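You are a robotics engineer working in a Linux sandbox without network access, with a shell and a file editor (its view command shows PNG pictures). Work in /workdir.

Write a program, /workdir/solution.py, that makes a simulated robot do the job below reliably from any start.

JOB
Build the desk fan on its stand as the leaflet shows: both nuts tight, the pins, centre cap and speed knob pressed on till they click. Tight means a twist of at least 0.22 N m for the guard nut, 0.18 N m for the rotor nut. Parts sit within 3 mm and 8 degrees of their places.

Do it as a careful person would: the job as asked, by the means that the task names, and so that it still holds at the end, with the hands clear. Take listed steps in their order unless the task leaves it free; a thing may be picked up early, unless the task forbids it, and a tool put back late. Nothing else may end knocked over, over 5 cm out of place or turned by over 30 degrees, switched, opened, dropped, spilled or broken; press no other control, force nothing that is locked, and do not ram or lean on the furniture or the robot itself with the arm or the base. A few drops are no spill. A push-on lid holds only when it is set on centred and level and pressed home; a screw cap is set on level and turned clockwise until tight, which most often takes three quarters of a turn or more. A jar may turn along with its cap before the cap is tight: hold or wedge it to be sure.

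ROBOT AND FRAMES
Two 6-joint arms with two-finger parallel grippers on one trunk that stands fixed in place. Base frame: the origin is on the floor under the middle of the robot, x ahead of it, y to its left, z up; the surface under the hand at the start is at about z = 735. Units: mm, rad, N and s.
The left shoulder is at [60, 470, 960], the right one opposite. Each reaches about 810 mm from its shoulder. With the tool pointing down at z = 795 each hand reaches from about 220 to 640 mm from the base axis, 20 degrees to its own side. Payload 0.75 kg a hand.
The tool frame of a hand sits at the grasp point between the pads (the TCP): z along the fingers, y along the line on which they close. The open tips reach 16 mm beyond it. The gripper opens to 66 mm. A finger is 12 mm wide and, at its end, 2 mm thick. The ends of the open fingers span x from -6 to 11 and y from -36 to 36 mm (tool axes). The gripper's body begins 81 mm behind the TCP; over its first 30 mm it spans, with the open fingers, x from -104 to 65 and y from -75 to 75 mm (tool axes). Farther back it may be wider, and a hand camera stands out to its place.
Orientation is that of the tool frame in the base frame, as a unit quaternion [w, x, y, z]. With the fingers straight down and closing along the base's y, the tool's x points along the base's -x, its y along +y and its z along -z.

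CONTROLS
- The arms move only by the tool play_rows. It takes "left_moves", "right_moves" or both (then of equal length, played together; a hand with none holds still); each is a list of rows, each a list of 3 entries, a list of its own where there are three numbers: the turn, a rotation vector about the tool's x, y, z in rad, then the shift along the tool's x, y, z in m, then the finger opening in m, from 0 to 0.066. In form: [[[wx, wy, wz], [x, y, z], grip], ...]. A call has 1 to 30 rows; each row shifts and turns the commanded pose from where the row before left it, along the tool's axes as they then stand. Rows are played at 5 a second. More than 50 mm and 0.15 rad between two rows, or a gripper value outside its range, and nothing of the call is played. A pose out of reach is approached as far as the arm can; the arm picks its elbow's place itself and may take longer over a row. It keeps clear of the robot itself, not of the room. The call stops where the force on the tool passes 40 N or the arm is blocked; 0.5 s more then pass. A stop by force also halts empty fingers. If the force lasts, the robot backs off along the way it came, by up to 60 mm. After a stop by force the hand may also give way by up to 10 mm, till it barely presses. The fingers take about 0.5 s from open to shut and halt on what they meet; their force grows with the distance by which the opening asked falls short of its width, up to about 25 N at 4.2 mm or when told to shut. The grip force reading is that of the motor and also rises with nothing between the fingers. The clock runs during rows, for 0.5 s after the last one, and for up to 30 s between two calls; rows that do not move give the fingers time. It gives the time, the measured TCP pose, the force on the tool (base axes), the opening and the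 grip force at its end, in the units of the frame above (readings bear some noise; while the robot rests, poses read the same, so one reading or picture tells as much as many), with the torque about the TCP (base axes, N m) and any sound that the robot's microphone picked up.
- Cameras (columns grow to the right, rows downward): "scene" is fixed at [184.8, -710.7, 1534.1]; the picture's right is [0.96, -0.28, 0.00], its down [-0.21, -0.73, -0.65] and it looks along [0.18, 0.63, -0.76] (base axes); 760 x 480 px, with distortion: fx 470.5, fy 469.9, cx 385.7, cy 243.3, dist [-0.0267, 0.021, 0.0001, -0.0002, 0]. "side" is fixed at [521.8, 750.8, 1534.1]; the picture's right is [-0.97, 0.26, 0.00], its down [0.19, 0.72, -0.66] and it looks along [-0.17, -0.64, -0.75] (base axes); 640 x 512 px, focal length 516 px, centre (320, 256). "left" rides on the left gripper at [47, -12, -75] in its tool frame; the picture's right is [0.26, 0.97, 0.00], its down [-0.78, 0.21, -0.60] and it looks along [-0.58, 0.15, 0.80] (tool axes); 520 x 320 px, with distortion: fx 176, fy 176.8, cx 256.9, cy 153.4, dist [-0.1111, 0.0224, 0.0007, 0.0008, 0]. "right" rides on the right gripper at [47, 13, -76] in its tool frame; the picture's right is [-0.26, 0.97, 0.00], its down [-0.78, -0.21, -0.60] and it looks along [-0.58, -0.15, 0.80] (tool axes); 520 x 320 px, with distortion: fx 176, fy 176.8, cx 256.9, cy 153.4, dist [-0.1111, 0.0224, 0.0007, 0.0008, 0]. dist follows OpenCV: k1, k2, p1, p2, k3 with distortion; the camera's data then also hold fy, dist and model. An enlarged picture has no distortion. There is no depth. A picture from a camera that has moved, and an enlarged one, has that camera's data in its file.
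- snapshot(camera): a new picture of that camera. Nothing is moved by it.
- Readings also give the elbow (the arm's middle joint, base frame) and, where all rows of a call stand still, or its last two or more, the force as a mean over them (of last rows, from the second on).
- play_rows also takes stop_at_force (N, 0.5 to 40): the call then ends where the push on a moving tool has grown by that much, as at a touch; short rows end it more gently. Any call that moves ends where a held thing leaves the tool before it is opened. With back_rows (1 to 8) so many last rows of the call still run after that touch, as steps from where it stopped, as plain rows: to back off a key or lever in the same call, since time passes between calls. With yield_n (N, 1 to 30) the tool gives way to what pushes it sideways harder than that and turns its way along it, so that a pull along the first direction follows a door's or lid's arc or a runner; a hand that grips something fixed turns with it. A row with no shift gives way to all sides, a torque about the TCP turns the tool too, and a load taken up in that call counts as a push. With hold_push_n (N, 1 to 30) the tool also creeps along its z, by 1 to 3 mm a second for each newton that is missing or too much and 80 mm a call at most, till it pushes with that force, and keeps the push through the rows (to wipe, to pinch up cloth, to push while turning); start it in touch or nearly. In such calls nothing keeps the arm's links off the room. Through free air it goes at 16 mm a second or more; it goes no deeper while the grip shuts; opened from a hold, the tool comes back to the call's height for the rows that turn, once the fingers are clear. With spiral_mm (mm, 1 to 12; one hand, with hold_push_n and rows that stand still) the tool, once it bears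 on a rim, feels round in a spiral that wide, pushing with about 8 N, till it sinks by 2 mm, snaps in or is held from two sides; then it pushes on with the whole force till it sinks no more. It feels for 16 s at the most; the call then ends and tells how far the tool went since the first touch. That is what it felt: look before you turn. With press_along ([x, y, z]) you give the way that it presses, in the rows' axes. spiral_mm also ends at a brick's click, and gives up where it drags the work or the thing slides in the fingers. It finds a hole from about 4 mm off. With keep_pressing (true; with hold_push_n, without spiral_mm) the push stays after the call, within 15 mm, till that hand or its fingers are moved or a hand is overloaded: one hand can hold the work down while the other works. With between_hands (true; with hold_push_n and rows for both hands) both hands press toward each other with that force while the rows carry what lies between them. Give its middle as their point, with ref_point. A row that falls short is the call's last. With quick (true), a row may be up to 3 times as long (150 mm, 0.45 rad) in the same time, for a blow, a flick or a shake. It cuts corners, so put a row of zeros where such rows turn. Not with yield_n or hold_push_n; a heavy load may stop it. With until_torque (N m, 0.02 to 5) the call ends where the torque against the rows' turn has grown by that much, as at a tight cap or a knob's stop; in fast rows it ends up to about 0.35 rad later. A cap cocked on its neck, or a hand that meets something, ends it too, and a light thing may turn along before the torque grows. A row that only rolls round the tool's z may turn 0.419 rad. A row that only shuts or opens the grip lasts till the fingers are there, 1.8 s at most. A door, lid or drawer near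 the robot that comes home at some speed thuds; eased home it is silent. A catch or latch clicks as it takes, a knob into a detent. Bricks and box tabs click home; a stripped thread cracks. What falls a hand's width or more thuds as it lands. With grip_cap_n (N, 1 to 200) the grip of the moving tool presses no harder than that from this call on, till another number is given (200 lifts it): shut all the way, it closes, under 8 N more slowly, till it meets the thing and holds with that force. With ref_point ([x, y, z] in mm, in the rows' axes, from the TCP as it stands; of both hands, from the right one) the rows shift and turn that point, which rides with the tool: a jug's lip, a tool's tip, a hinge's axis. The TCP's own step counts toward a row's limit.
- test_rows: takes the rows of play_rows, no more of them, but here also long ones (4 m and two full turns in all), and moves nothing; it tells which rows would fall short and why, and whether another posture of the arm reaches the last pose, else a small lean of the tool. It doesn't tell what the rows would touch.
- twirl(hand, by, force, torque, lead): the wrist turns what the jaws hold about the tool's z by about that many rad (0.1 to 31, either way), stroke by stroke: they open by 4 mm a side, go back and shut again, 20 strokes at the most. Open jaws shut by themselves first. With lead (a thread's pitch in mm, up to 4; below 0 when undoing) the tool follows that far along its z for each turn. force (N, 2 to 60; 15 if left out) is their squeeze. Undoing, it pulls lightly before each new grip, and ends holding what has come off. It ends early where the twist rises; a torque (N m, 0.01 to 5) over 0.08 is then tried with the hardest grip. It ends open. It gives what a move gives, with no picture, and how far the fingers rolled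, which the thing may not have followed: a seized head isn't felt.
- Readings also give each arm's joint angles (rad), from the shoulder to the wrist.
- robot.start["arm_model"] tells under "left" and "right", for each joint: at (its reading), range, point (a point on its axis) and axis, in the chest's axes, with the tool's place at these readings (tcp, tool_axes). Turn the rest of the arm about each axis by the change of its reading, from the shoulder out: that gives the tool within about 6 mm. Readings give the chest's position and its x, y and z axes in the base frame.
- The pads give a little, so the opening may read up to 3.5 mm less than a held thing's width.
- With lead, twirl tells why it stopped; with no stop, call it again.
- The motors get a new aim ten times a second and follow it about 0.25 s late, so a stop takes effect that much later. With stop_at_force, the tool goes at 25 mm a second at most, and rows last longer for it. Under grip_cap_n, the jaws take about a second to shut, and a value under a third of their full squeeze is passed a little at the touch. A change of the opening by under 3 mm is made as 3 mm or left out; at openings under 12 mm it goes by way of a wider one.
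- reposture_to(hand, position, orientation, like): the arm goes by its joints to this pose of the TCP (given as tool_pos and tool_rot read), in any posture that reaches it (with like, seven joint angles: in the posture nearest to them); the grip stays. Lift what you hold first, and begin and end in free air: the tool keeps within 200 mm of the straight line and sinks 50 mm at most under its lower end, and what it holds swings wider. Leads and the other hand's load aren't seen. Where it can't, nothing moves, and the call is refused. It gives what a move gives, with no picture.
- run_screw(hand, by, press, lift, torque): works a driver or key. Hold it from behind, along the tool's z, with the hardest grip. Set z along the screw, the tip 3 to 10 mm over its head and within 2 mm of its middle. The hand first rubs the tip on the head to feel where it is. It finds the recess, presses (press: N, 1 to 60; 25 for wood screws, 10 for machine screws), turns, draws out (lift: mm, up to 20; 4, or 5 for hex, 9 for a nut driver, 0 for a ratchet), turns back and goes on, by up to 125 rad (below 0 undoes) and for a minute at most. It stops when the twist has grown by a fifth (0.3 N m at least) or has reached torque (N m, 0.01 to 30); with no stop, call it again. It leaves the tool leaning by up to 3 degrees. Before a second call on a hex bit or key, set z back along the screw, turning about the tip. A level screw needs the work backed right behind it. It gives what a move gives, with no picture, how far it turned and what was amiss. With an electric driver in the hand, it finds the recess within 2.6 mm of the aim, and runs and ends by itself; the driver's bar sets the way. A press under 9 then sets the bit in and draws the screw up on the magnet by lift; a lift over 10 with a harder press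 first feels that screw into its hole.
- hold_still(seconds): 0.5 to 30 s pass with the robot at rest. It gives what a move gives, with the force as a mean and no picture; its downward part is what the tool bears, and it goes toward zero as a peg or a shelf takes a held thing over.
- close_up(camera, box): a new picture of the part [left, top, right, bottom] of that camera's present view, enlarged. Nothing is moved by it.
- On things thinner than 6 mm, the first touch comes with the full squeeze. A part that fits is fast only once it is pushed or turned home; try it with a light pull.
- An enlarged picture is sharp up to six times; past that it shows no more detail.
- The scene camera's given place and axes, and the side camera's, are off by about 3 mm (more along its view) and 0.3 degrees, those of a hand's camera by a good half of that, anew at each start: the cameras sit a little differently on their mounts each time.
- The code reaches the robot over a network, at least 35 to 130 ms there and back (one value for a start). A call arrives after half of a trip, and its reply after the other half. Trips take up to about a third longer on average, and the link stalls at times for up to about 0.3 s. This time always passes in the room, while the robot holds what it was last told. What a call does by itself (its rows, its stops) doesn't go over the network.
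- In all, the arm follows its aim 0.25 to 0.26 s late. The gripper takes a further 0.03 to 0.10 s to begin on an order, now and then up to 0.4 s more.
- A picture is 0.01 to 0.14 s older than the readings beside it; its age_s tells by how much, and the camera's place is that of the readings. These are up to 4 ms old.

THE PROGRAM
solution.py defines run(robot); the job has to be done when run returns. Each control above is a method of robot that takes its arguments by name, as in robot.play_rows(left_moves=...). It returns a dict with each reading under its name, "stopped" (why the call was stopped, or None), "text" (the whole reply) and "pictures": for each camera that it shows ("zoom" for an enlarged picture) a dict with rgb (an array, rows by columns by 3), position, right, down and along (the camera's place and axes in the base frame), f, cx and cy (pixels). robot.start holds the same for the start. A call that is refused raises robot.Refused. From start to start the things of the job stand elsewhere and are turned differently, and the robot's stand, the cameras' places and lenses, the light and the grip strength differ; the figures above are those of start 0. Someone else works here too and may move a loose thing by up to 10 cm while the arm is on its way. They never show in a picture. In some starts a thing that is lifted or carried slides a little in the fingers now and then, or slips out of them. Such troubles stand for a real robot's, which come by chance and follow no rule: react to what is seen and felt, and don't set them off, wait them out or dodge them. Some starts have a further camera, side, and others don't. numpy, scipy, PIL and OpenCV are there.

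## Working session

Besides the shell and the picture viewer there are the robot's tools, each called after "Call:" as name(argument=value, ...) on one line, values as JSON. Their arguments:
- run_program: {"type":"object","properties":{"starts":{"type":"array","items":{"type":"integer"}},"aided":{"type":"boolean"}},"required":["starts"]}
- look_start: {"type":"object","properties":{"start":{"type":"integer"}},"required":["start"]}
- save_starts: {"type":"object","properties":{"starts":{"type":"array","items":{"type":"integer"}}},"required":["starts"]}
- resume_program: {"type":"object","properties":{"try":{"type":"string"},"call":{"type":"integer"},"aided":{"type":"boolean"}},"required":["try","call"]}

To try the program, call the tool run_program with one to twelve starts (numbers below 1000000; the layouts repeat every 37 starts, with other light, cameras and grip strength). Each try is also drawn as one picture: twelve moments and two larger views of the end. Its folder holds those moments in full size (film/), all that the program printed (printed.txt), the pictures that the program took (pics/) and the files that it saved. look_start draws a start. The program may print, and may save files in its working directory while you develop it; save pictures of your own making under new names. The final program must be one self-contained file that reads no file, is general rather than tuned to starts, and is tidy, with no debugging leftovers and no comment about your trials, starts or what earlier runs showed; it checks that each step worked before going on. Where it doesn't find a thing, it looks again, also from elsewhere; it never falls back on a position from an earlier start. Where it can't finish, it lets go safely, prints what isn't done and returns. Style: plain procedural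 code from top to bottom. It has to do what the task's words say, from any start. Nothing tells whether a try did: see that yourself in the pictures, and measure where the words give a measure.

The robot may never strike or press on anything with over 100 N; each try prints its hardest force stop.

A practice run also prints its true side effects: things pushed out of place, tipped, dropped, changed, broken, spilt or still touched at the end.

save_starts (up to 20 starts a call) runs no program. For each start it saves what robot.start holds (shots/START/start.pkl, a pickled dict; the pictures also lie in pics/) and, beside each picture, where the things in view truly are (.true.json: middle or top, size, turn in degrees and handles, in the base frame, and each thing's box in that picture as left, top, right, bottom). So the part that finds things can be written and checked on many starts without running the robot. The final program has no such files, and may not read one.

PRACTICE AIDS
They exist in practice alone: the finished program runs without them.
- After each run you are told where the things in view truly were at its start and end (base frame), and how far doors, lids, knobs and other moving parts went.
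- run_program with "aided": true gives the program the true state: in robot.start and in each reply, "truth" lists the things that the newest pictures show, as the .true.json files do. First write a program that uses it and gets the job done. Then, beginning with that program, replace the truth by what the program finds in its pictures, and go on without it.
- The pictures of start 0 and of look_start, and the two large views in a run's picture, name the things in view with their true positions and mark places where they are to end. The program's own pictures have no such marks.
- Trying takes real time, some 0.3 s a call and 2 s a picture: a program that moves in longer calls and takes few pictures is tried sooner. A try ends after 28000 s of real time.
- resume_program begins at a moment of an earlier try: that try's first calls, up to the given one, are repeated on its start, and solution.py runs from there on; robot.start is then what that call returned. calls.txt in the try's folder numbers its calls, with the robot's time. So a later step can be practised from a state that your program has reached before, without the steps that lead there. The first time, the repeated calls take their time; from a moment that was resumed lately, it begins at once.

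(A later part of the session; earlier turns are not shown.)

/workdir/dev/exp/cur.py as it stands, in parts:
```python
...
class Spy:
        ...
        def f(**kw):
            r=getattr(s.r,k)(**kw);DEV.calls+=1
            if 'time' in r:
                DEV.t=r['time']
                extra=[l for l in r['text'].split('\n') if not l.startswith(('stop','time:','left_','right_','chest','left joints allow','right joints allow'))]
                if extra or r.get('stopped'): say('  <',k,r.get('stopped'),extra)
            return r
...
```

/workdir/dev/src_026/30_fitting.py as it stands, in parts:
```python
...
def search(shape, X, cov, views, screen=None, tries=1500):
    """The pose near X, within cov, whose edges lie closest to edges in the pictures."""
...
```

```bash
cd /workdir && export RUN=028; dev/S 41 "===== pin 1" 24; echo; dev/S 43 "===== pin 1" 22; echo; dev/S 10 "===== pin 2" 26
```

```text
===== pin 1
PLAN pin 1 right cost 2.79 True [420.  44. 881.] tilt [36. 54.]
grip pin 1 11.2 [-0.32  0.74 -0.43]
lined up True pin 1 rel [-68.98 -69.76 160.39] [-0.  -0.1 29.6]
pushed pin 1 rel [-68.35 -69.84 153.96] [ 0.  -0.  30.1]
load pin 1 rel [-68.4  -70.03 153.92] [ 0.2 -0.2 30.3] [0.66 8.46 0.39]
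down pin 1 rel [-66.53 -71.8  152.95] [ 0.1 -1.  29.5]
bear 7 [-1.3 -0.1 14.6] pin 1 rel [-66.58 -71.89 152.79] [-0.7 -0.6 29.8]
bear 11 [-0.3 -0.4 19. ] pin 1 rel [-68.37 -72.63 151.5 ] [-2.1  0.5 30.6]
bear 15 [-9.2 -8.4 19.4] pin 1 rel [-76.59 -78.06 141.75] [-4.2  3.6 32.1]
  < play_rows stopped in row 5 (right hand): the held thing left the tool; the commanded pose is now the measured one []
bear 19 [-0.6  0.1  2.3] pin 1 rel [-100.83  -83.16   90.5 ] [-5.5 11.4 34.9]
bear 23 [2.7 1.8 3.1] pin 1 rel [-131.5   -86.12   41.29] [-6.5 19.5 38.3]
bear 27 [-1.8 -1.4  8.3] pin 1 rel [-162.51  -88.36   -3.52] [-7.6 26.7 41.8]
bear 30 [ 5.4  8.6 35.8] pin 1 rel [-162.39  -88.73   -4.44] [-11.1  28.8  44.1]
TROUBLE the pin 1 did not click
GONE ['pin 1'] MISSING []
PLAN pin 1 right cost 7.93 False [550. -89. 741.] tilt [28. 28.] SEARCH pin 1 right 0.11254573145863454 88.0 [-4.46 -0.09 -0.24  0.   -0.   -0.78]
TROUBLE the pin 1 is not where it was
GONE ['pin 1'] MISSING ['pin 1']
PLAN pin 1 right cost 9.43 False [550. -89. 741.] tilt [28. 28.] SEARCH pin 1 right 0.25331799116006326 103.0 [-16.97 -20.62   1.29  -0.    -0.    -0.63]
TROUBLE the pin 1 is not where it was
GONE ['pin 1'] MISSING []
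PLAN pin 1 right cost 8.82 False [575. -90. 741.] tilt [36. 36.] SEARCH pin 1 right 0.14101131593105648 84.0 [-7.92  2.96 -0.11  0.   -0.   -1.61]

===== pin 1
PLAN pin 1 right cost 4.56 False [ 375. -264.  741.] tilt [0. 1.]
grip pin 1 11.2 [-1.32 -0.2  -0.52]
PLAN pin 1 right cost 2.83 True [392.  -7. 881.] tilt [36. 55.]
grip pin 1 11.2 [ 0.21  0.42 -0.22]
lined up True pin 1 rel [-74.7   66.94 161.13] [  0.   -0.3 -58.2]
pushed pin 1 rel [-74.52  65.53 153.79] [ -0.    0.1 -57.9]
load pin 1 rel [-74.4   65.58 154.1 ] [ -0.2  -0.2 -58.3] [1.17 8.76 0.21]
down pin 1 rel [-74.69  64.25 152.77] [ -0.8  -0.4 -58. ]
bear 7 [ 1.5  0.7 13.5] pin 1 rel [-74.69  64.25 152.71] [ -1.3   0.3 -57.6]
bear 11 [ 1.8  1.  18.2] pin 1 rel [-75.73  66.46 149.57] [ -1.5   2.4 -56.4]
bear 15 [ 3.   0.4 20.7] pin 1 rel [-81.55  73.45 141.55] [ -1.6   5.7 -55.1]
  < play_rows stopped in row 5 (right hand): the held thing left the tool; the commanded pose is now the measured one []
bear 19 [-0.4  0.1 -0.6] pin 1 rel [-82.15  95.53  98.41] [  2.3  11.5 -51.4]
bear 23 [-2.5 -1.8  2.7] pin 1 rel [-81.67 123.8   54.82] [  6.6  17.1 -47.3]
bear 27 [1.4 0.4 3.4] pin 1 rel [-80.81 154.39  14.47] [ 10.5  22.1 -42.5]
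bear 30 [ 2.7  5.3 20.3] pin 1 rel [-79.82 169.1   -3.69] [ 11.5  25.4 -39. ]
TROUBLE the pin 1 did not click
GONE ['pin 1'] MISSING ['pin 1']
PLAN pin 1 right cost 2.46 True [393.  -6. 881.] tilt [20. 47.] SEARCH pin 1 right 0.43504944101736026 27.0 [-8.8  51.69  1.83  0.   -0.   -0.56]
TROUBLE the pin 1 is not where it was
GONE ['pin 1'] MISSING ['pin 1']

===== pin 2
PLAN pin 2 right cost 3.43 True [303. -50. 880.] tilt [36. 54.]
grip pin 2 11.5 [ 0.62 -1.87  0.24]
lined up True pin 2 rel [ 69.89 -70.07 161.81] [ -0.1  -0.6 150.5]
pushed pin 2 rel [ 69.85 -68.75 147.28] [  0.2  -0.6 150. ]
load pin 2 rel [ 69.95 -69.13 147.44] [ -0.2  -0.4 150.2] [0.74 2.22 0.33]
down pin 2 rel [ 68.98 -69.87 145.14] [  0.7   0.  150.6]
bear 7 [ 0.4 -0.1 19.8] pin 2 rel [ 69.05 -69.83 144.88] [  1.   -0.  150.4]
bear 11 [ 0.6 -5.7 22.3] pin 2 rel [ 72.37 -69.82 141.17] [ -0.7   0.5 149.6]
bear 15 [-1.  -3.1 33.8] pin 2 rel [ 76.75 -69.96 140.04] [ -2.1   1.4 148.7]
  < play_rows stopped in row 3 (right hand): the force on the tool passed its limit at 45 N (the readings are from after the stop); the commanded pose is now
bear 19 [1.9 4.3 2.2] pin 2 rel [ 81.05 -69.23 141.35] [ -2.9   3.  147. ]
  < play_rows stopped in row 10 (right hand): the force on the tool passed its limit at 43 N (the readings are from after the stop); the commanded pose is no
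bear 23 [2.5 3.5 3.4] pin 2 rel [ 95.27 -68.1  138.46] [ -7.7   3.9 144.7]
bear 27 [1.  2.  3.1] pin 2 rel [134.4  -59.32  92.87] [-19.3  -1.1 140.4]
  < play_rows None ["right hand out of reach, approached as far as the arm can: row 6 (row 6: the arm would meet the robot's body; short by 6.0 mm and 0.017 
bear 30 [0.5 2.6 2. ] pin 2 rel [152.25 -54.78  70.39] [-24.2  -3.3 137.9]
TROUBLE the pin 2 did not click
GONE ['pin 2'] MISSING []
PLAN pin 2 left cost 3.63 True [295. -47. 880.] tilt [36. 54.] SEARCH pin 2 left 0.3187781140018691 75.0 [-6.9   8.72  0.45 -0.    0.   -2.33]
TROUBLE the pin 2 is not where it was
GONE [] MISSING []
PLAN pin 2 left cost 4.50 False [327. 160. 741.] tilt [9. 7.] SEARCH pin 2 left 0.3162581290024903 61.0 [-5.98 -0.16 -0.15 -0.    0.   -1.11]
TROUBLE the pin 2 is not where it was
GONE [] MISSING []
PLAN pin 2 left cost 4.76 True [296. -47. 880.] tilt [36. 51.] SEARCH pin 2 left 0.5013644771098246 78.0 [-3.63  5.33 -0.79 -0.    0.   -3.03]
```

```bash
cd /workdir && python - <<'E'
import re,glob
for d in sorted(glob.glob('runs/028_start*'))+sorted(glob.glob('runs/026_start*')):
    L=[l for l in open(d+'/log.txt').read().split('\n') if '  see ' not in l]
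    t='\n'.join(L);s=d.split('start')[1]
    g=re.findall(r'DONE (rear guard|front guard) rel (\[.*?\]) (\[.*?\]) (\[.*?\])',t);print('##',d[5:8],s,[(a[:2],c.strip('[]').split()[-1],' '.join(e.strip('[]').split())) for a,b,c,e in g])
    for blk in t.split('=====')[1:]:
        if not blk.startswith(' pin'): continue
        o=[]
        for l in blk.split('\n'):
            m=re.search(r'c\d+ (pushed|spiral|down|bear \d+|PLAN.*True)',l)
            if m and 'PLAN' in l: o.append(l.split()[5][0]+re.search(r'tilt \[.*?(\d+)\.\]',l).group(1) if 'nan' not in l else 'nan')
            elif m:
                z=float(re.search(r'rel \[(.*?)\]',l).group(1).split()[2]);f=re.search(r'bear \d+ \[(.*?)\]',l)
                o.append(m.group(1).replace('bear ','b')[:3]+':%.1f'%z+('(%s)'%round(float(f.group(1).split()[2])) if f else ''))
            elif 'snap' in l: o.append('SNAP')
            elif 'TROUBLE' in l: o.append('T');break
        print('  ',' '.join(o)[:170])
E
```

```text
## 028 10 [('re', '-179.6', '0.39 0.02 0.43'), ('fr', '-89.5', '0.44 -0.16 0.25')]
   r45 pus:155.5 dow:149.1 b7:145.3(14) SNAP b11:143.2(24)
   r54 pus:147.3 dow:145.1 b7:144.9(20) b11:141.2(22) b15:140.0(34) b19:141.3(2) b23:138.5(3) b27:92.9(3) b30:70.4(2) T
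## 028 12 [('re', '179.9', '0.92 0.03 0.11')]
## 028 14 [('re', '179.2', '3. 1.44 2.89'), ('re', '179.8', '0.87 -0.06 0.26'), ('fr', '-179.4', '0.44 -0.2 0.19')]
   l127 T
## 028 17 [('re', '-90.1', '1.35 -0.1 0.08'), ('fr', '0.5', '1.65 -0.14 0.57')]
   r54 pus:154.2 dow:150.6 b7:150.5(13) SNAP b11:145.6(16)
   l53 pus:151.1 dow:147.8 SNAP b7:143.3(15)
   l55 pus:154.2 dow:148.9 b7:146.6(12) SNAP b11:143.3(20)
   T
## 028 18 [('re', '-91.4', '0.56 -0.07 1.36'), ('fr', '-91.', '1.62 -0.3 0.22')]
   r54 pus:152.2 dow:152.2 b7:150.0(13) b11:147.1(18) SNAP b15:143.1(24)
   r62 pus:154.9 dow:151.2 b7:149.2(14) SNAP b11:144.1(18)
   l46 pus:151.3 dow:147.2 SNAP b7:144.5(12)
   l46 pus:153.7 dow:149.9 SNAP b7:143.8(13)
## 028 37 [('re', '-179.9', '0.73 0.07 0.14'), ('fr', '-179.6', '0.88 -0.12 0.2')]
   r54 pus:152.2 dow:150.4 b7:148.7(16) SNAP b11:144.7(22)
   r54 pus:155.0 dow:150.5 b7:150.0(10) b11:147.4(11) SNAP b15:145.2(20)
   r45 pus:154.2 dow:149.1 b7:148.7(14) SNAP b11:144.3(15)
   l54 pus:154.7 dow:150.4 b7:148.7(12) SNAP b11:143.6(15)
## 028 38 [('re', '-0.2', '1.09 -0.03 0.19'), ('fr', '90.4', '1.69 -0.2 0.3')]
   r54 T
   r46 pus:155.1 dow:150.9 b7:150.0(12) b11:148.2(16) SNAP b15:144.6(20)
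   l45 pus:150.7 dow:146.8 b7:145.1(13) SNAP b11:142.3(17)
   l55 pus:154.7 dow:150.9 b7:147.8(12) SNAP b11:143.3(18)
## 028 41 [('re', '-90.7', '1.17 -0.3 0.71'), ('fr', '-90.2', '1.47 -0.21 0.5')]
   r54 pus:154.0 dow:152.9 b7:152.8(15) b11:151.5(19) b15:141.8(19) b19:90.5(2) b23:41.3(3) b27:-3.5(8) b30:-4.4(36) T
## 028 42 []
## 028 43 [('re', '-178.3', '0.53 0.02 1.67'), ('fr', '-177.8', '1.72 -0.14 0.09')]
   r55 pus:153.8 dow:152.8 b7:152.7(14) b11:149.6(18) b15:141.6(21) b19:98.4(-1) b23:54.8(3) b27:14.5(3) b30:-3.7(20) T
## 028 7 [('re', '-0.1', '0.61 -0.17 0.13'), ('fr', '0.4', '0.72 -0.21 0.13')]
   l126 T
   r54 pus:151.2 dow:149.4 SNAP b7:145.3(16)
   r54 pus:155.2 pus:152.4 dow:150.1 b7:150.1(14) b11:147.6(14) SNAP b15:143.9(20)
   l46 pus:150.7 dow:148.2 SNAP b7:143.4(17)
## 028 9 [('re', '-180.', '0.96 -0.2 0.1'), ('fr', '-90.7', '0.74 -0.2 1.')]
   r63 pus:153.9 dow:150.2 b7:148.8(13) b11:147.6(20) SNAP b15:144.1(23)
   r55 pus:156.9 b4:149.4(5) dow:149.8 b7:149.5(11) b11:147.5(14) SNAP b15:142.7(19)
   l54 pus:152.7 dow:148.9 b7:148.6(11) b11:147.7(16) b15:144.3(17) SNAP b19:140.0(24)
   l46 pus:153.9 dow:149.2 b7:146.8(14) SNAP b11:142.8(17)
## 026 1 [('re', '90.2', '0.99 0.01 0.18')]
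## 026 2 [('re', '-180.', '0.75 0.01 0.05'), ('fr', '178.7', '1.19 -0.2 1.33')]
   r45 pus:153.4 dow:149.0 b7:147.6(13) SNAP b11:142.8(17)
   l47 pus:152.2 dow:147.7 b7:147.3(15) b11:144.8(16) SNAP b15:141.2(24)
   r56 pus:157.1 b4:150.9(4) dow:151.9 b7:149.2(11) SNAP b11:145.0(16)
   l45 pus:151.7 dow:149.3 b7:146.9(13) SNAP b11:143.1(17)
## 026 3 [('re', '90.4', '0.91 -0.08 0.41'), ('fr', '90.9', '1.41 -0.14 0.04')]
   r62 pus:153.9 dow:150.6 b7:149.6(13) b11:148.6(18) SNAP b15:143.3(20)
   l55 pus:152.6 dow:150.9 b7:147.3(14) SNAP b11:142.1(19)
   l54 T
   r54 pus:149.9 dow:149.6 b7:148.7(17) SNAP b11:144.3(21)
## 026 4 [('re', '-0.3', '1.32 -0.19 0.29'), ('fr', '-88.5', '1.37 -0.08 0.09')]
   r54 pus:151.4 dow:148.3 b7:148.0(11) SNAP b11:143.3(13)
   r55 pus:153.5 dow:149.3 SNAP b7:144.7(13)
   T
   l56 pus:154.4 dow:149.8 b7:149.0(13) b11:147.8(16) SNAP b15:143.0(19)
## 026 5 [('re', '90.', '0.82 0.08 0.07'), ('fr', '-179.7', '1.74 -0.2 0.19')]
   r63 pus:152.8 dow:150.1 b7:148.3(14) b11:144.6(20) SNAP b15:140.5(25)
   r54 pus:152.7 dow:149.3 b7:149.1(14) b11:146.3(15) SNAP b15:142.3(21)
   l127 T
## 026 6 [('re', '-178.1', '0.38 0.15 1.94'), ('fr', '-178.6', '0.11 -0.16 0.22')]
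   r62 pus:155.1 dow:151.3 b7:148.4(13) SNAP b11:143.7(18)
   r54 T
   l62 T
```

```bash
cd /workdir && wc -l dev/src/*.py
```

```text
   24 dev/src/00_head.py
   87 dev/src/10_geometry.py
  113 dev/src/20_shapes.py
  130 dev/src/25_parts.py
  176 dev/src/30_fitting.py
   90 dev/src/40_kinematics.py
  113 dev/src/45_belief.py
  128 dev/src/50_motion.py
  121 dev/src/55_looking.py
  121 dev/src/57_survey.py
  281 dev/src/60_planning.py
  136 dev/src/65_finding.py
   81 dev/src/70_handling.py
  165 dev/src/75_site.py
  154 dev/src/80_mounting.py
   81 dev/src/85_nuts.py
  101 dev/src/90_job.py
 2102 total
```

```bash
cd /workdir && cat dev/src/00_head.py dev/src/10_geometry.py dev/src/25_parts.py dev/src/40_kinematics.py
```

```text
"""Builds the desk fan as its leaflet shows."""
import itertools
from types import SimpleNamespace

import cv2
import numpy as np
from numpy.linalg import norm
from scipy.linalg import block_diag
from scipy.spatial import ConvexHull
from scipy.spatial.transform import Rotation

PI, DEG = np.pi, np.pi / 180
EDGE_NOISE = 1.0  # px
JOB = SimpleNamespace(robot=None, cov=np.zeros((0, 0)), table=735.0, edge=150.0, ground=None, walls=[], planned=[],
                      clicks=0, tried=[])
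ARMS = {}  # each hand's readings and what it was last told
CAMERAS = {}  # each camera's whole view
NODES = {}  # all that has a pose: the hands, the cameras and the parts


class Trouble(Exception):
    """A step did not go as planned."""


# ---------------------------------------------------------------- poses (4 x 4, mm)

def rot(vector):
    return cv2.Rodrigues(np.array(vector, float))[0]


def rotvec(R):
    return Rotation.from_matrix(R[:3, :3]).as_rotvec()


def frame(p=(0, 0, 0), R=np.eye(3)):
    T = np.zeros((*np.shape(p)[:-1], 4, 4))
    T[..., :3, :3], T[..., :3, 3], T[..., 3, 3] = R, p, 1
    return T


def about_z(a):
    c, s, o = np.cos(a), np.sin(a), np.zeros_like(a)
    return np.array([[c, s, o], [-s, c, o], [o, o, o + 1]]).T


def about_y(a):
    return np.array([[np.cos(a), 0, np.sin(a)], [0, 1, 0], [-np.sin(a), 0, np.cos(a)]])


def upright(x=0.0, y=0.0, z=0.0, yaw=0.0):
    return frame((x, y, z), about_z(yaw))


def inv(T):
    return frame(-T[:3, :3].T @ T[:3, 3], T[:3, :3].T)


def apply(T, points):
    return np.asarray(points, float) @ T[:3, :3].T + T[:3, 3]


def moved(T, shift):
    return frame(T[:3, 3] + shift, T[:3, :3])


def nudged(T, step):
    """T shifted by step[:3] and turned about its own origin by step[3:], both in the outer axes."""
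    return frame(T[:3, 3] + step[:3], rot(step[3:]) @ T[:3, :3])


def gap(A, B):
    """The step that nudges A to B."""
    return np.r_[B[:3, 3] - A[:3, 3], rotvec(B[:3, :3] @ A[:3, :3].T)]


def unit(v):
    return v / np.maximum(norm(v, axis=-1, keepdims=True), 1e-9)


def wrap(angle, period=2 * PI):
    return (angle + period / 2) % period - period / 2


def yaw_of(T):
    return np.arctan2(T[1, 0] - T[0, 1], T[0, 0] + T[1, 1])


def lean_of(T):
    return np.arccos(np.clip(T[2, 2], -1, 1))


def spread(mm, deg):
    """The covariance of a pose from its standard deviations along and about the outer axes."""
    return np.diag(np.r_[np.ones(3) * mm, np.ones(3) * deg * DEG] ** 2)


def lever(arm):
    """How a nudge of one pose nudges another that rides at the end of the vector arm."""
    A = np.eye(6)
    A[:3, 3:] = np.cross(np.eye(3), arm).T
    return A


def carried(cov, arm):
    return lever(arm) @ cov @ lever(arm).T


def turned(cov, R):
    return block_diag(R, R) @ cov @ block_diag(R, R).T


# ---------------------------------------------------------------- the parts (mm; z is the fan's axis, 0 at the foot)

def stand_shape():
    stand, vent, post = new_shape(), new_shape(), new_shape()
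    arc = circle(34.1, 0, 16)
    corners = ((33.6, 30.6), (-33.6, 30.6), (-33.6, -100.6), (33.6, -100.6))
    foot = np.array([arc[(4 * k + i) % 16] + (x, y, 0) for k, (x, y) in enumerate(corners) for i in range(5)])
    add_block(stand, foot, (0, 0, 17.2), (0.5, 0, 1))
    add_disc(stand, 60, 93.7, 37.85, rims=(0, 1))
    add_block(stand, rectangle(-17.7, 17.7, -17.7, 17.7, 94.4), (0, 0, 3.3), (2, 2, 2))
    add_disc(stand, 97.7, 109.5, 16, rims=(0, 1), weight=2)
    add_disc(stand, 109.5, 118.7, 5.95, rims=(0, 0), weight=2)
    add_block(stand, rectangle(-4.2, 4.2, -4.2, 4.2, 118.7), (0, 0, 17.7), (1, 2, 1))
    add_disc(stand, 136.4, 166, 3.95, rims=(0, 0), weight=2)
    add_loop(stand, circle(3, 167, 24), 2)
    add_disc(stand, 19.2, 28.2, 2.95, y=-112.1, weight=3)
    add_loop(vent, rectangle(-1.55, 1.55, 71.5, 84.5, 38.2)[:, [2, 0, 1]])
    add_block(post, rectangle(40.7, 50.8, -13, 13, 19.2), (0, 0, 49.6), (0, 0.4, 0.4))
    add_loop(post, circle(9.3, 51.6, 24)[:, [2, 0, 1]] + (0, 0, 54.5))
    return joined((stand, np.eye(4)), (repeated(vent, 18, 10 * DEG), np.eye(4)), (repeated(post, 2), np.eye(4)))


def guard_shape(centre, wire, lug_foot, lug_top):
    """The centre piece with 24 wires, each bent once, and four lugs."""
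    spoke, lug = new_shape(), new_shape()
    for a, b in zip(wire, wire[1:]):
        add_tube(spoke, (a[0], 0, a[1]), (b[0], 0, b[1]), 1.06, weight=0.3)
    add_block(lug, rectangle(91, 109.55, -8.1, 8.1, lug_foot), (0, 0, lug_top - lug_foot - 1), (0, 0, 0))
    foot, top = (rectangle(91, 109.55, -8.1, 8.1, z) for z in (lug_foot, lug_top))
    add_edges(lug, np.r_[foot[:3], top[:3], foot[1:3]], np.r_[foot[1:], top[1:], top[1:3]], 3)
    for half, z in ((3.8, lug_top), (2.82, lug_top - 1)):
        add_loop(lug, rectangle(100 - half, 100 + half, -half, half, z), 2)
    return joined((centre, np.eye(4)), (repeated(spoke, 24, 7.5 * DEG), np.eye(4)),
                  (repeated(lug, 4, PI / 4), np.eye(4)))


def rear_guard_shape():
    shape = new_shape()
    add_disc(shape, 30.5, 44.5, 91.05, 86.9)
    add_tube(shape, (0, 0, 0), (0, 0, 3.5), 36.05, bore=23)
    add_loop(shape, circle(36.05, 3.5))
    add_loop(shape, rectangle(-18.5, 18.5, -18.5, 18.5, 3.5), 3)
    return guard_shape(shape, ((36, 2.55), (77.8, 9.55), (88.4, 30.5)), 36.5, 44.5)


def front_guard_shape():
    shape = new_shape()
    add_disc(shape, 5, 17, 91.05, 86.9)
    add_disc(shape, 0.2, 5, 86, 83.4, rims=(0.5, 0), weight=0.5)
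    add_loop(shape, circle(83.4, 5, 96), 0.5)
    add_disc(shape, 44.7, 60.5, 21.9, rims=(0.5, 1), weight=2)
    add_disc(shape, 60.5, 66.7, 4.85, weight=2)
    return guard_shape(shape, ((21.9, 47.9), (75.6, 38.2), (88.4, 17)), 5, 11)


def round_shape(r, height, bore=0.0, shoulder=1.0):
    shape = new_shape()
    add_disc(shape, 0, height, r, bore, rims=(1, shoulder))
    return shape


def turned_shape(*profile):
    """A convex body of revolution from rings (radius, height, weight); a ring of weight 0 shows only in the outline."""
    shape = new_shape()
    shape["body"] = np.concatenate([circle(r, z) for r, z, _ in profile])
    for r, z, weight in profile:
        add_loop(shape, circle(r, z), weight)
    for (r0, z0, _), (r1, z1, _) in zip(profile, profile[1:]):
        add_tube(shape, (0, 0, z0), (0, 0, z1), r0, r1, weight=0)
    return shape


def cover_shape():
    shape = round_shape(26.05, 15)
    add_loop(shape, circle(4.4, 15, 24), 2)
    return shape


def hub_shape():
    shape, slot = round_shape(26.05, 18, shoulder=0), new_shape()
    add_loop(shape, rectangle(-4.35, 4.35, -4.35, 4.35, 18), 2)
    half = np.array([[13.5, 6, 18], [20.5, 6, 18], [20.5, 2.4, 18], [25.95, 2.4, 18], [25.95, 2.4, 3.9]])
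    line = np.r_[half[::-1] * (1, -1, 1), half]
    add_loop(slot, line, 1.5)
    rim = circle(26.05, 18, 68)[1:17]
    add_edges(slot, rim[:-1], rim[1:], 1.5)
    return joined((shape, np.eye(4)), (repeated(slot, 4), np.eye(4)))


def blade_shape():
    """The root stands at the origin and the paddle points along x."""
    shape, paddle = new_shape(), new_shape()
    add_block(shape, rectangle(-3.2, 3.2, -5.55, 5.55, 0), (0, 0, 25.9), (2, 2, 2))
    add_block(shape, rectangle(3.2, 27.7, -1.77, 1.77, 0), (0, 0, 12.8), (0.5, 0.5, 1))
    outline = [(19.1, -17.5), (20.9, -19.9), (43.6, -27.4), (50.8, -25.8), (56.5, -19.7), (60.9, -12.4), (59.6, 6.8),
               (57.2, 11.9), (52.1, 15.5), (39.1, 17.4), (20.5, 7.3), (19.1, 5.2)]
    add_block(paddle, np.c_[outline, np.full(12, -0.56)], (0, 0, 1.12), (1, 0, 1))
    return joined((shape, np.eye(4)), (paddle, frame((0, 0, 11.1), rot((21.4 * DEG, 0, 0)))))


def pin_shape():
    """The origin is under the head and the shank points down."""
    shape = round_shape(6.45, 11.6)
    add_disc(shape, -11, 0, 2.15, rims=(0, 0))
    add_tube(shape, (0, 0, -13.5), (0, 0, -11), 0.95, 2.15)
    add_loop(shape, circle(0.95, -13.5, 12))
    return shape


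def rack_shape():
    shape = new_shape()
    add_block(shape, rectangle(-68, 68, -17.9, 17.9, 0), (0, 0, 18.5), (1e-3, 0, 0.5))
    shape["body"] = shape["edges"][:, :3]
    for x in (-51, -17, 17, 51):
        add_loop(shape, circle(2.8, 18.5, 16, x), 3)
    return shape


SHAPES = {
    "stand": stand_shape(), "knob": turned_shape((13.1, 0, 0), (13.1, 13, 0), (12.6, 14.4, 0), (11.2, 15, 0)),
    "rear guard": rear_guard_shape(), "guard nut": round_shape(25.05, 12, 16.45), "spacer": round_shape(10, 10, 6.45),
    "hub": hub_shape(), "blade": blade_shape(), "cover": cover_shape(),
    "rotor nut": turned_shape((14.05, 0, 0), (14.05, 15.5, 0.3), (8, 19.7, 0), (2, 21, 0)),
    "front guard": front_guard_shape(), "pin": pin_shape(), "rack": rack_shape(),
    "cap": turned_shape((19, 0, 0), (19, 7.5, 0), (17.5, 10.3, 0.5))}
ROUND = ("knob", "guard nut", "spacer", "cover", "rotor nut", "pin", "cap")
CLICKING = ("knob", "pin", "cap")
TIGHT = {"guard nut": 0.22, "rotor nut": 0.18}  # N m


# ---------------------------------------------------------------- the arms' geometry

HANDS = ("left", "right")
SIDE = {"left": 1, "right": -1}
SHOULDER = {hand: np.array([60.0, 470.0 * SIDE[hand], 960.0]) for hand in HANDS}
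UPPER_ARM, ELBOW_SET, FOREARM, WRIST_TO_TCP = 305.94, np.arctan2(60, 300), 300.0, 200.0
TIP = np.array([3.0, 0.0, 15.0])  # where the fingers pinch, in the tool's frame
LOWEST = np.array([-3.05, -1.81, 0.25, -3.05, 0.2, -3.05])
HIGHEST = np.array([3.05, 1.22, 3.05, 3.05, 2.15, 3.05])
PLAY = np.array([2, 10, 4, 2.5, 2.5, 2]) / 1000  # how far a joint's aim may lie from it before friction lets it move
SAG = np.array([0, -12, 3, 0, -2, 0]) / 1000  # where the middle of that play lies
STIFFNESS = np.array([70, 250, 300, 20, 100, 5])  # N m / rad


def linkage(hand, q):
    """The tool's pose, and a point on each joint's axis with the axis' direction."""
    s = -SIDE[hand]
    base = about_z(s * q[0])
    fore = base @ about_y(q[1] + q[2])
    rolled = fore @ about_z(s * q[3])
    R = rolled @ about_y(q[4]) @ about_z(s * q[5])
    elbow = SHOULDER[hand] + UPPER_ARM * (base @ about_y(q[1] + ELBOW_SET))[:, 2]
    wrist = elbow + FOREARM * fore[:, 2]
    points = np.array([SHOULDER[hand], SHOULDER[hand], elbow, wrist, wrist, wrist])
    axes = np.array([s * base[:, 2], base[:, 1], base[:, 1], s * fore[:, 2], rolled[:, 1], s * R[:, 2]])
    return frame(wrist + WRIST_TO_TCP * R[:, 2], R), points, axes


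def tool_at(hand, q):
    return linkage(hand, q)[0]


def jacobian(hand, q, point=None):
    """How each joint nudges a pose at point (the TCP if left out) that rides with the tool."""
    T, points, axes = linkage(hand, q)
    return np.r_[np.cross(axes, (T[:3, 3] if point is None else point) - points).T, axes.T]


def joints_for(hand, T):
    """The joint angles that put the tool at T, or at each of many poses; NaN where the arm is too short."""
    s = -SIDE[hand]
    x, y, z = np.moveaxis(T[..., :3, 3] - WRIST_TO_TCP * T[..., :3, 2] - SHOULDER[hand], -1, 0)
    cos = (x * x + y * y + z * z - UPPER_ARM ** 2 - FOREARM ** 2) / (2 * UPPER_ARM * FOREARM)
    bend, turn = np.arccos(np.where(abs(cos) <= 1, cos, np.nan)), np.arctan2(y, x)
    lean = np.arctan2(np.hypot(x, y), z) - np.arctan2(FOREARM * np.sin(bend), UPPER_ARM + FOREARM * cos)
    pitch = lean + bend
    along = np.stack([np.sin(pitch) * np.cos(turn), np.sin(pitch) * np.sin(turn), np.cos(pitch)], -1)
    across = np.stack([-np.sin(turn), np.cos(turn), 0 * turn], -1)
    M = np.stack([np.cross(across, along), across, along], -2) @ T[..., :3, :3]
    return np.stack([s * turn, lean - ELBOW_SET, bend + ELBOW_SET, s * np.arctan2(M[..., 1, 2], M[..., 0, 2]),
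                     np.arccos(np.clip(M[..., 2, 2], -1, 1)), s * np.arctan2(M[..., 2, 1], -M[..., 2, 0])], -1)


def pointing(p, yaw=0.0, tilt=0.0):
    """A tool pose with the fingers down; at yaw 0 they close along y, and tilt swings them toward +x."""
    return frame(p, about_z(yaw) @ about_y(PI - tilt))


def read_pose(reply, hand):
    w, x, y, z = reply[hand + "_tool_rot"]
    return frame(reply[hand + "_tool_pos"], Rotation.from_quat([x, y, z, w]).as_matrix())


def read_joints(reply, hand):
    return np.delete(np.array(reply[hand + "_joint angles"], float), 2)


def row_between(A, B, opening):
    step = inv(A) @ B
    return [rotvec(step).tolist(), (step[:3, 3] / 1000).tolist(), float(np.clip(opening, 0, 66)) / 1000]


def finger_corners(opening, side):
    sections = ((16, -1.2, 8.4, -0.2, 2), (-20, -13.4, 15.8, 2.9, 16), (-42, -27, 26, 4.5, 24), (-81, -27, 26, 5, 24))
    return np.array([(x, side * (opening / 2 + y), z) for z, x0, x1, y0, y1 in sections
                     for x in (x0, x1) for y in (y0, y1)])


def finger_shape(opening):
    """The fingers as their own camera sees them: two solids, and the outline of their tips."""
    shape = new_shape()
    for side in (-1, 1):
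        planes = np.unique(ConvexHull(finger_corners(opening, side)).equations.round(6), axis=0)
        shape["blocks"].append(planes * [1, 1, 1, -1])
        line = np.array([(15.76, 15.7, -20), (8.38, 0.22, 16.16), (-1.13, -0.3, 14.73), (-15.07, 3.44, -25)])
        line = (line + (0, opening / 2, 0)) * (1, side, 1)
        add_edges(shape, line[:-1], line[1:])
    return shape
```

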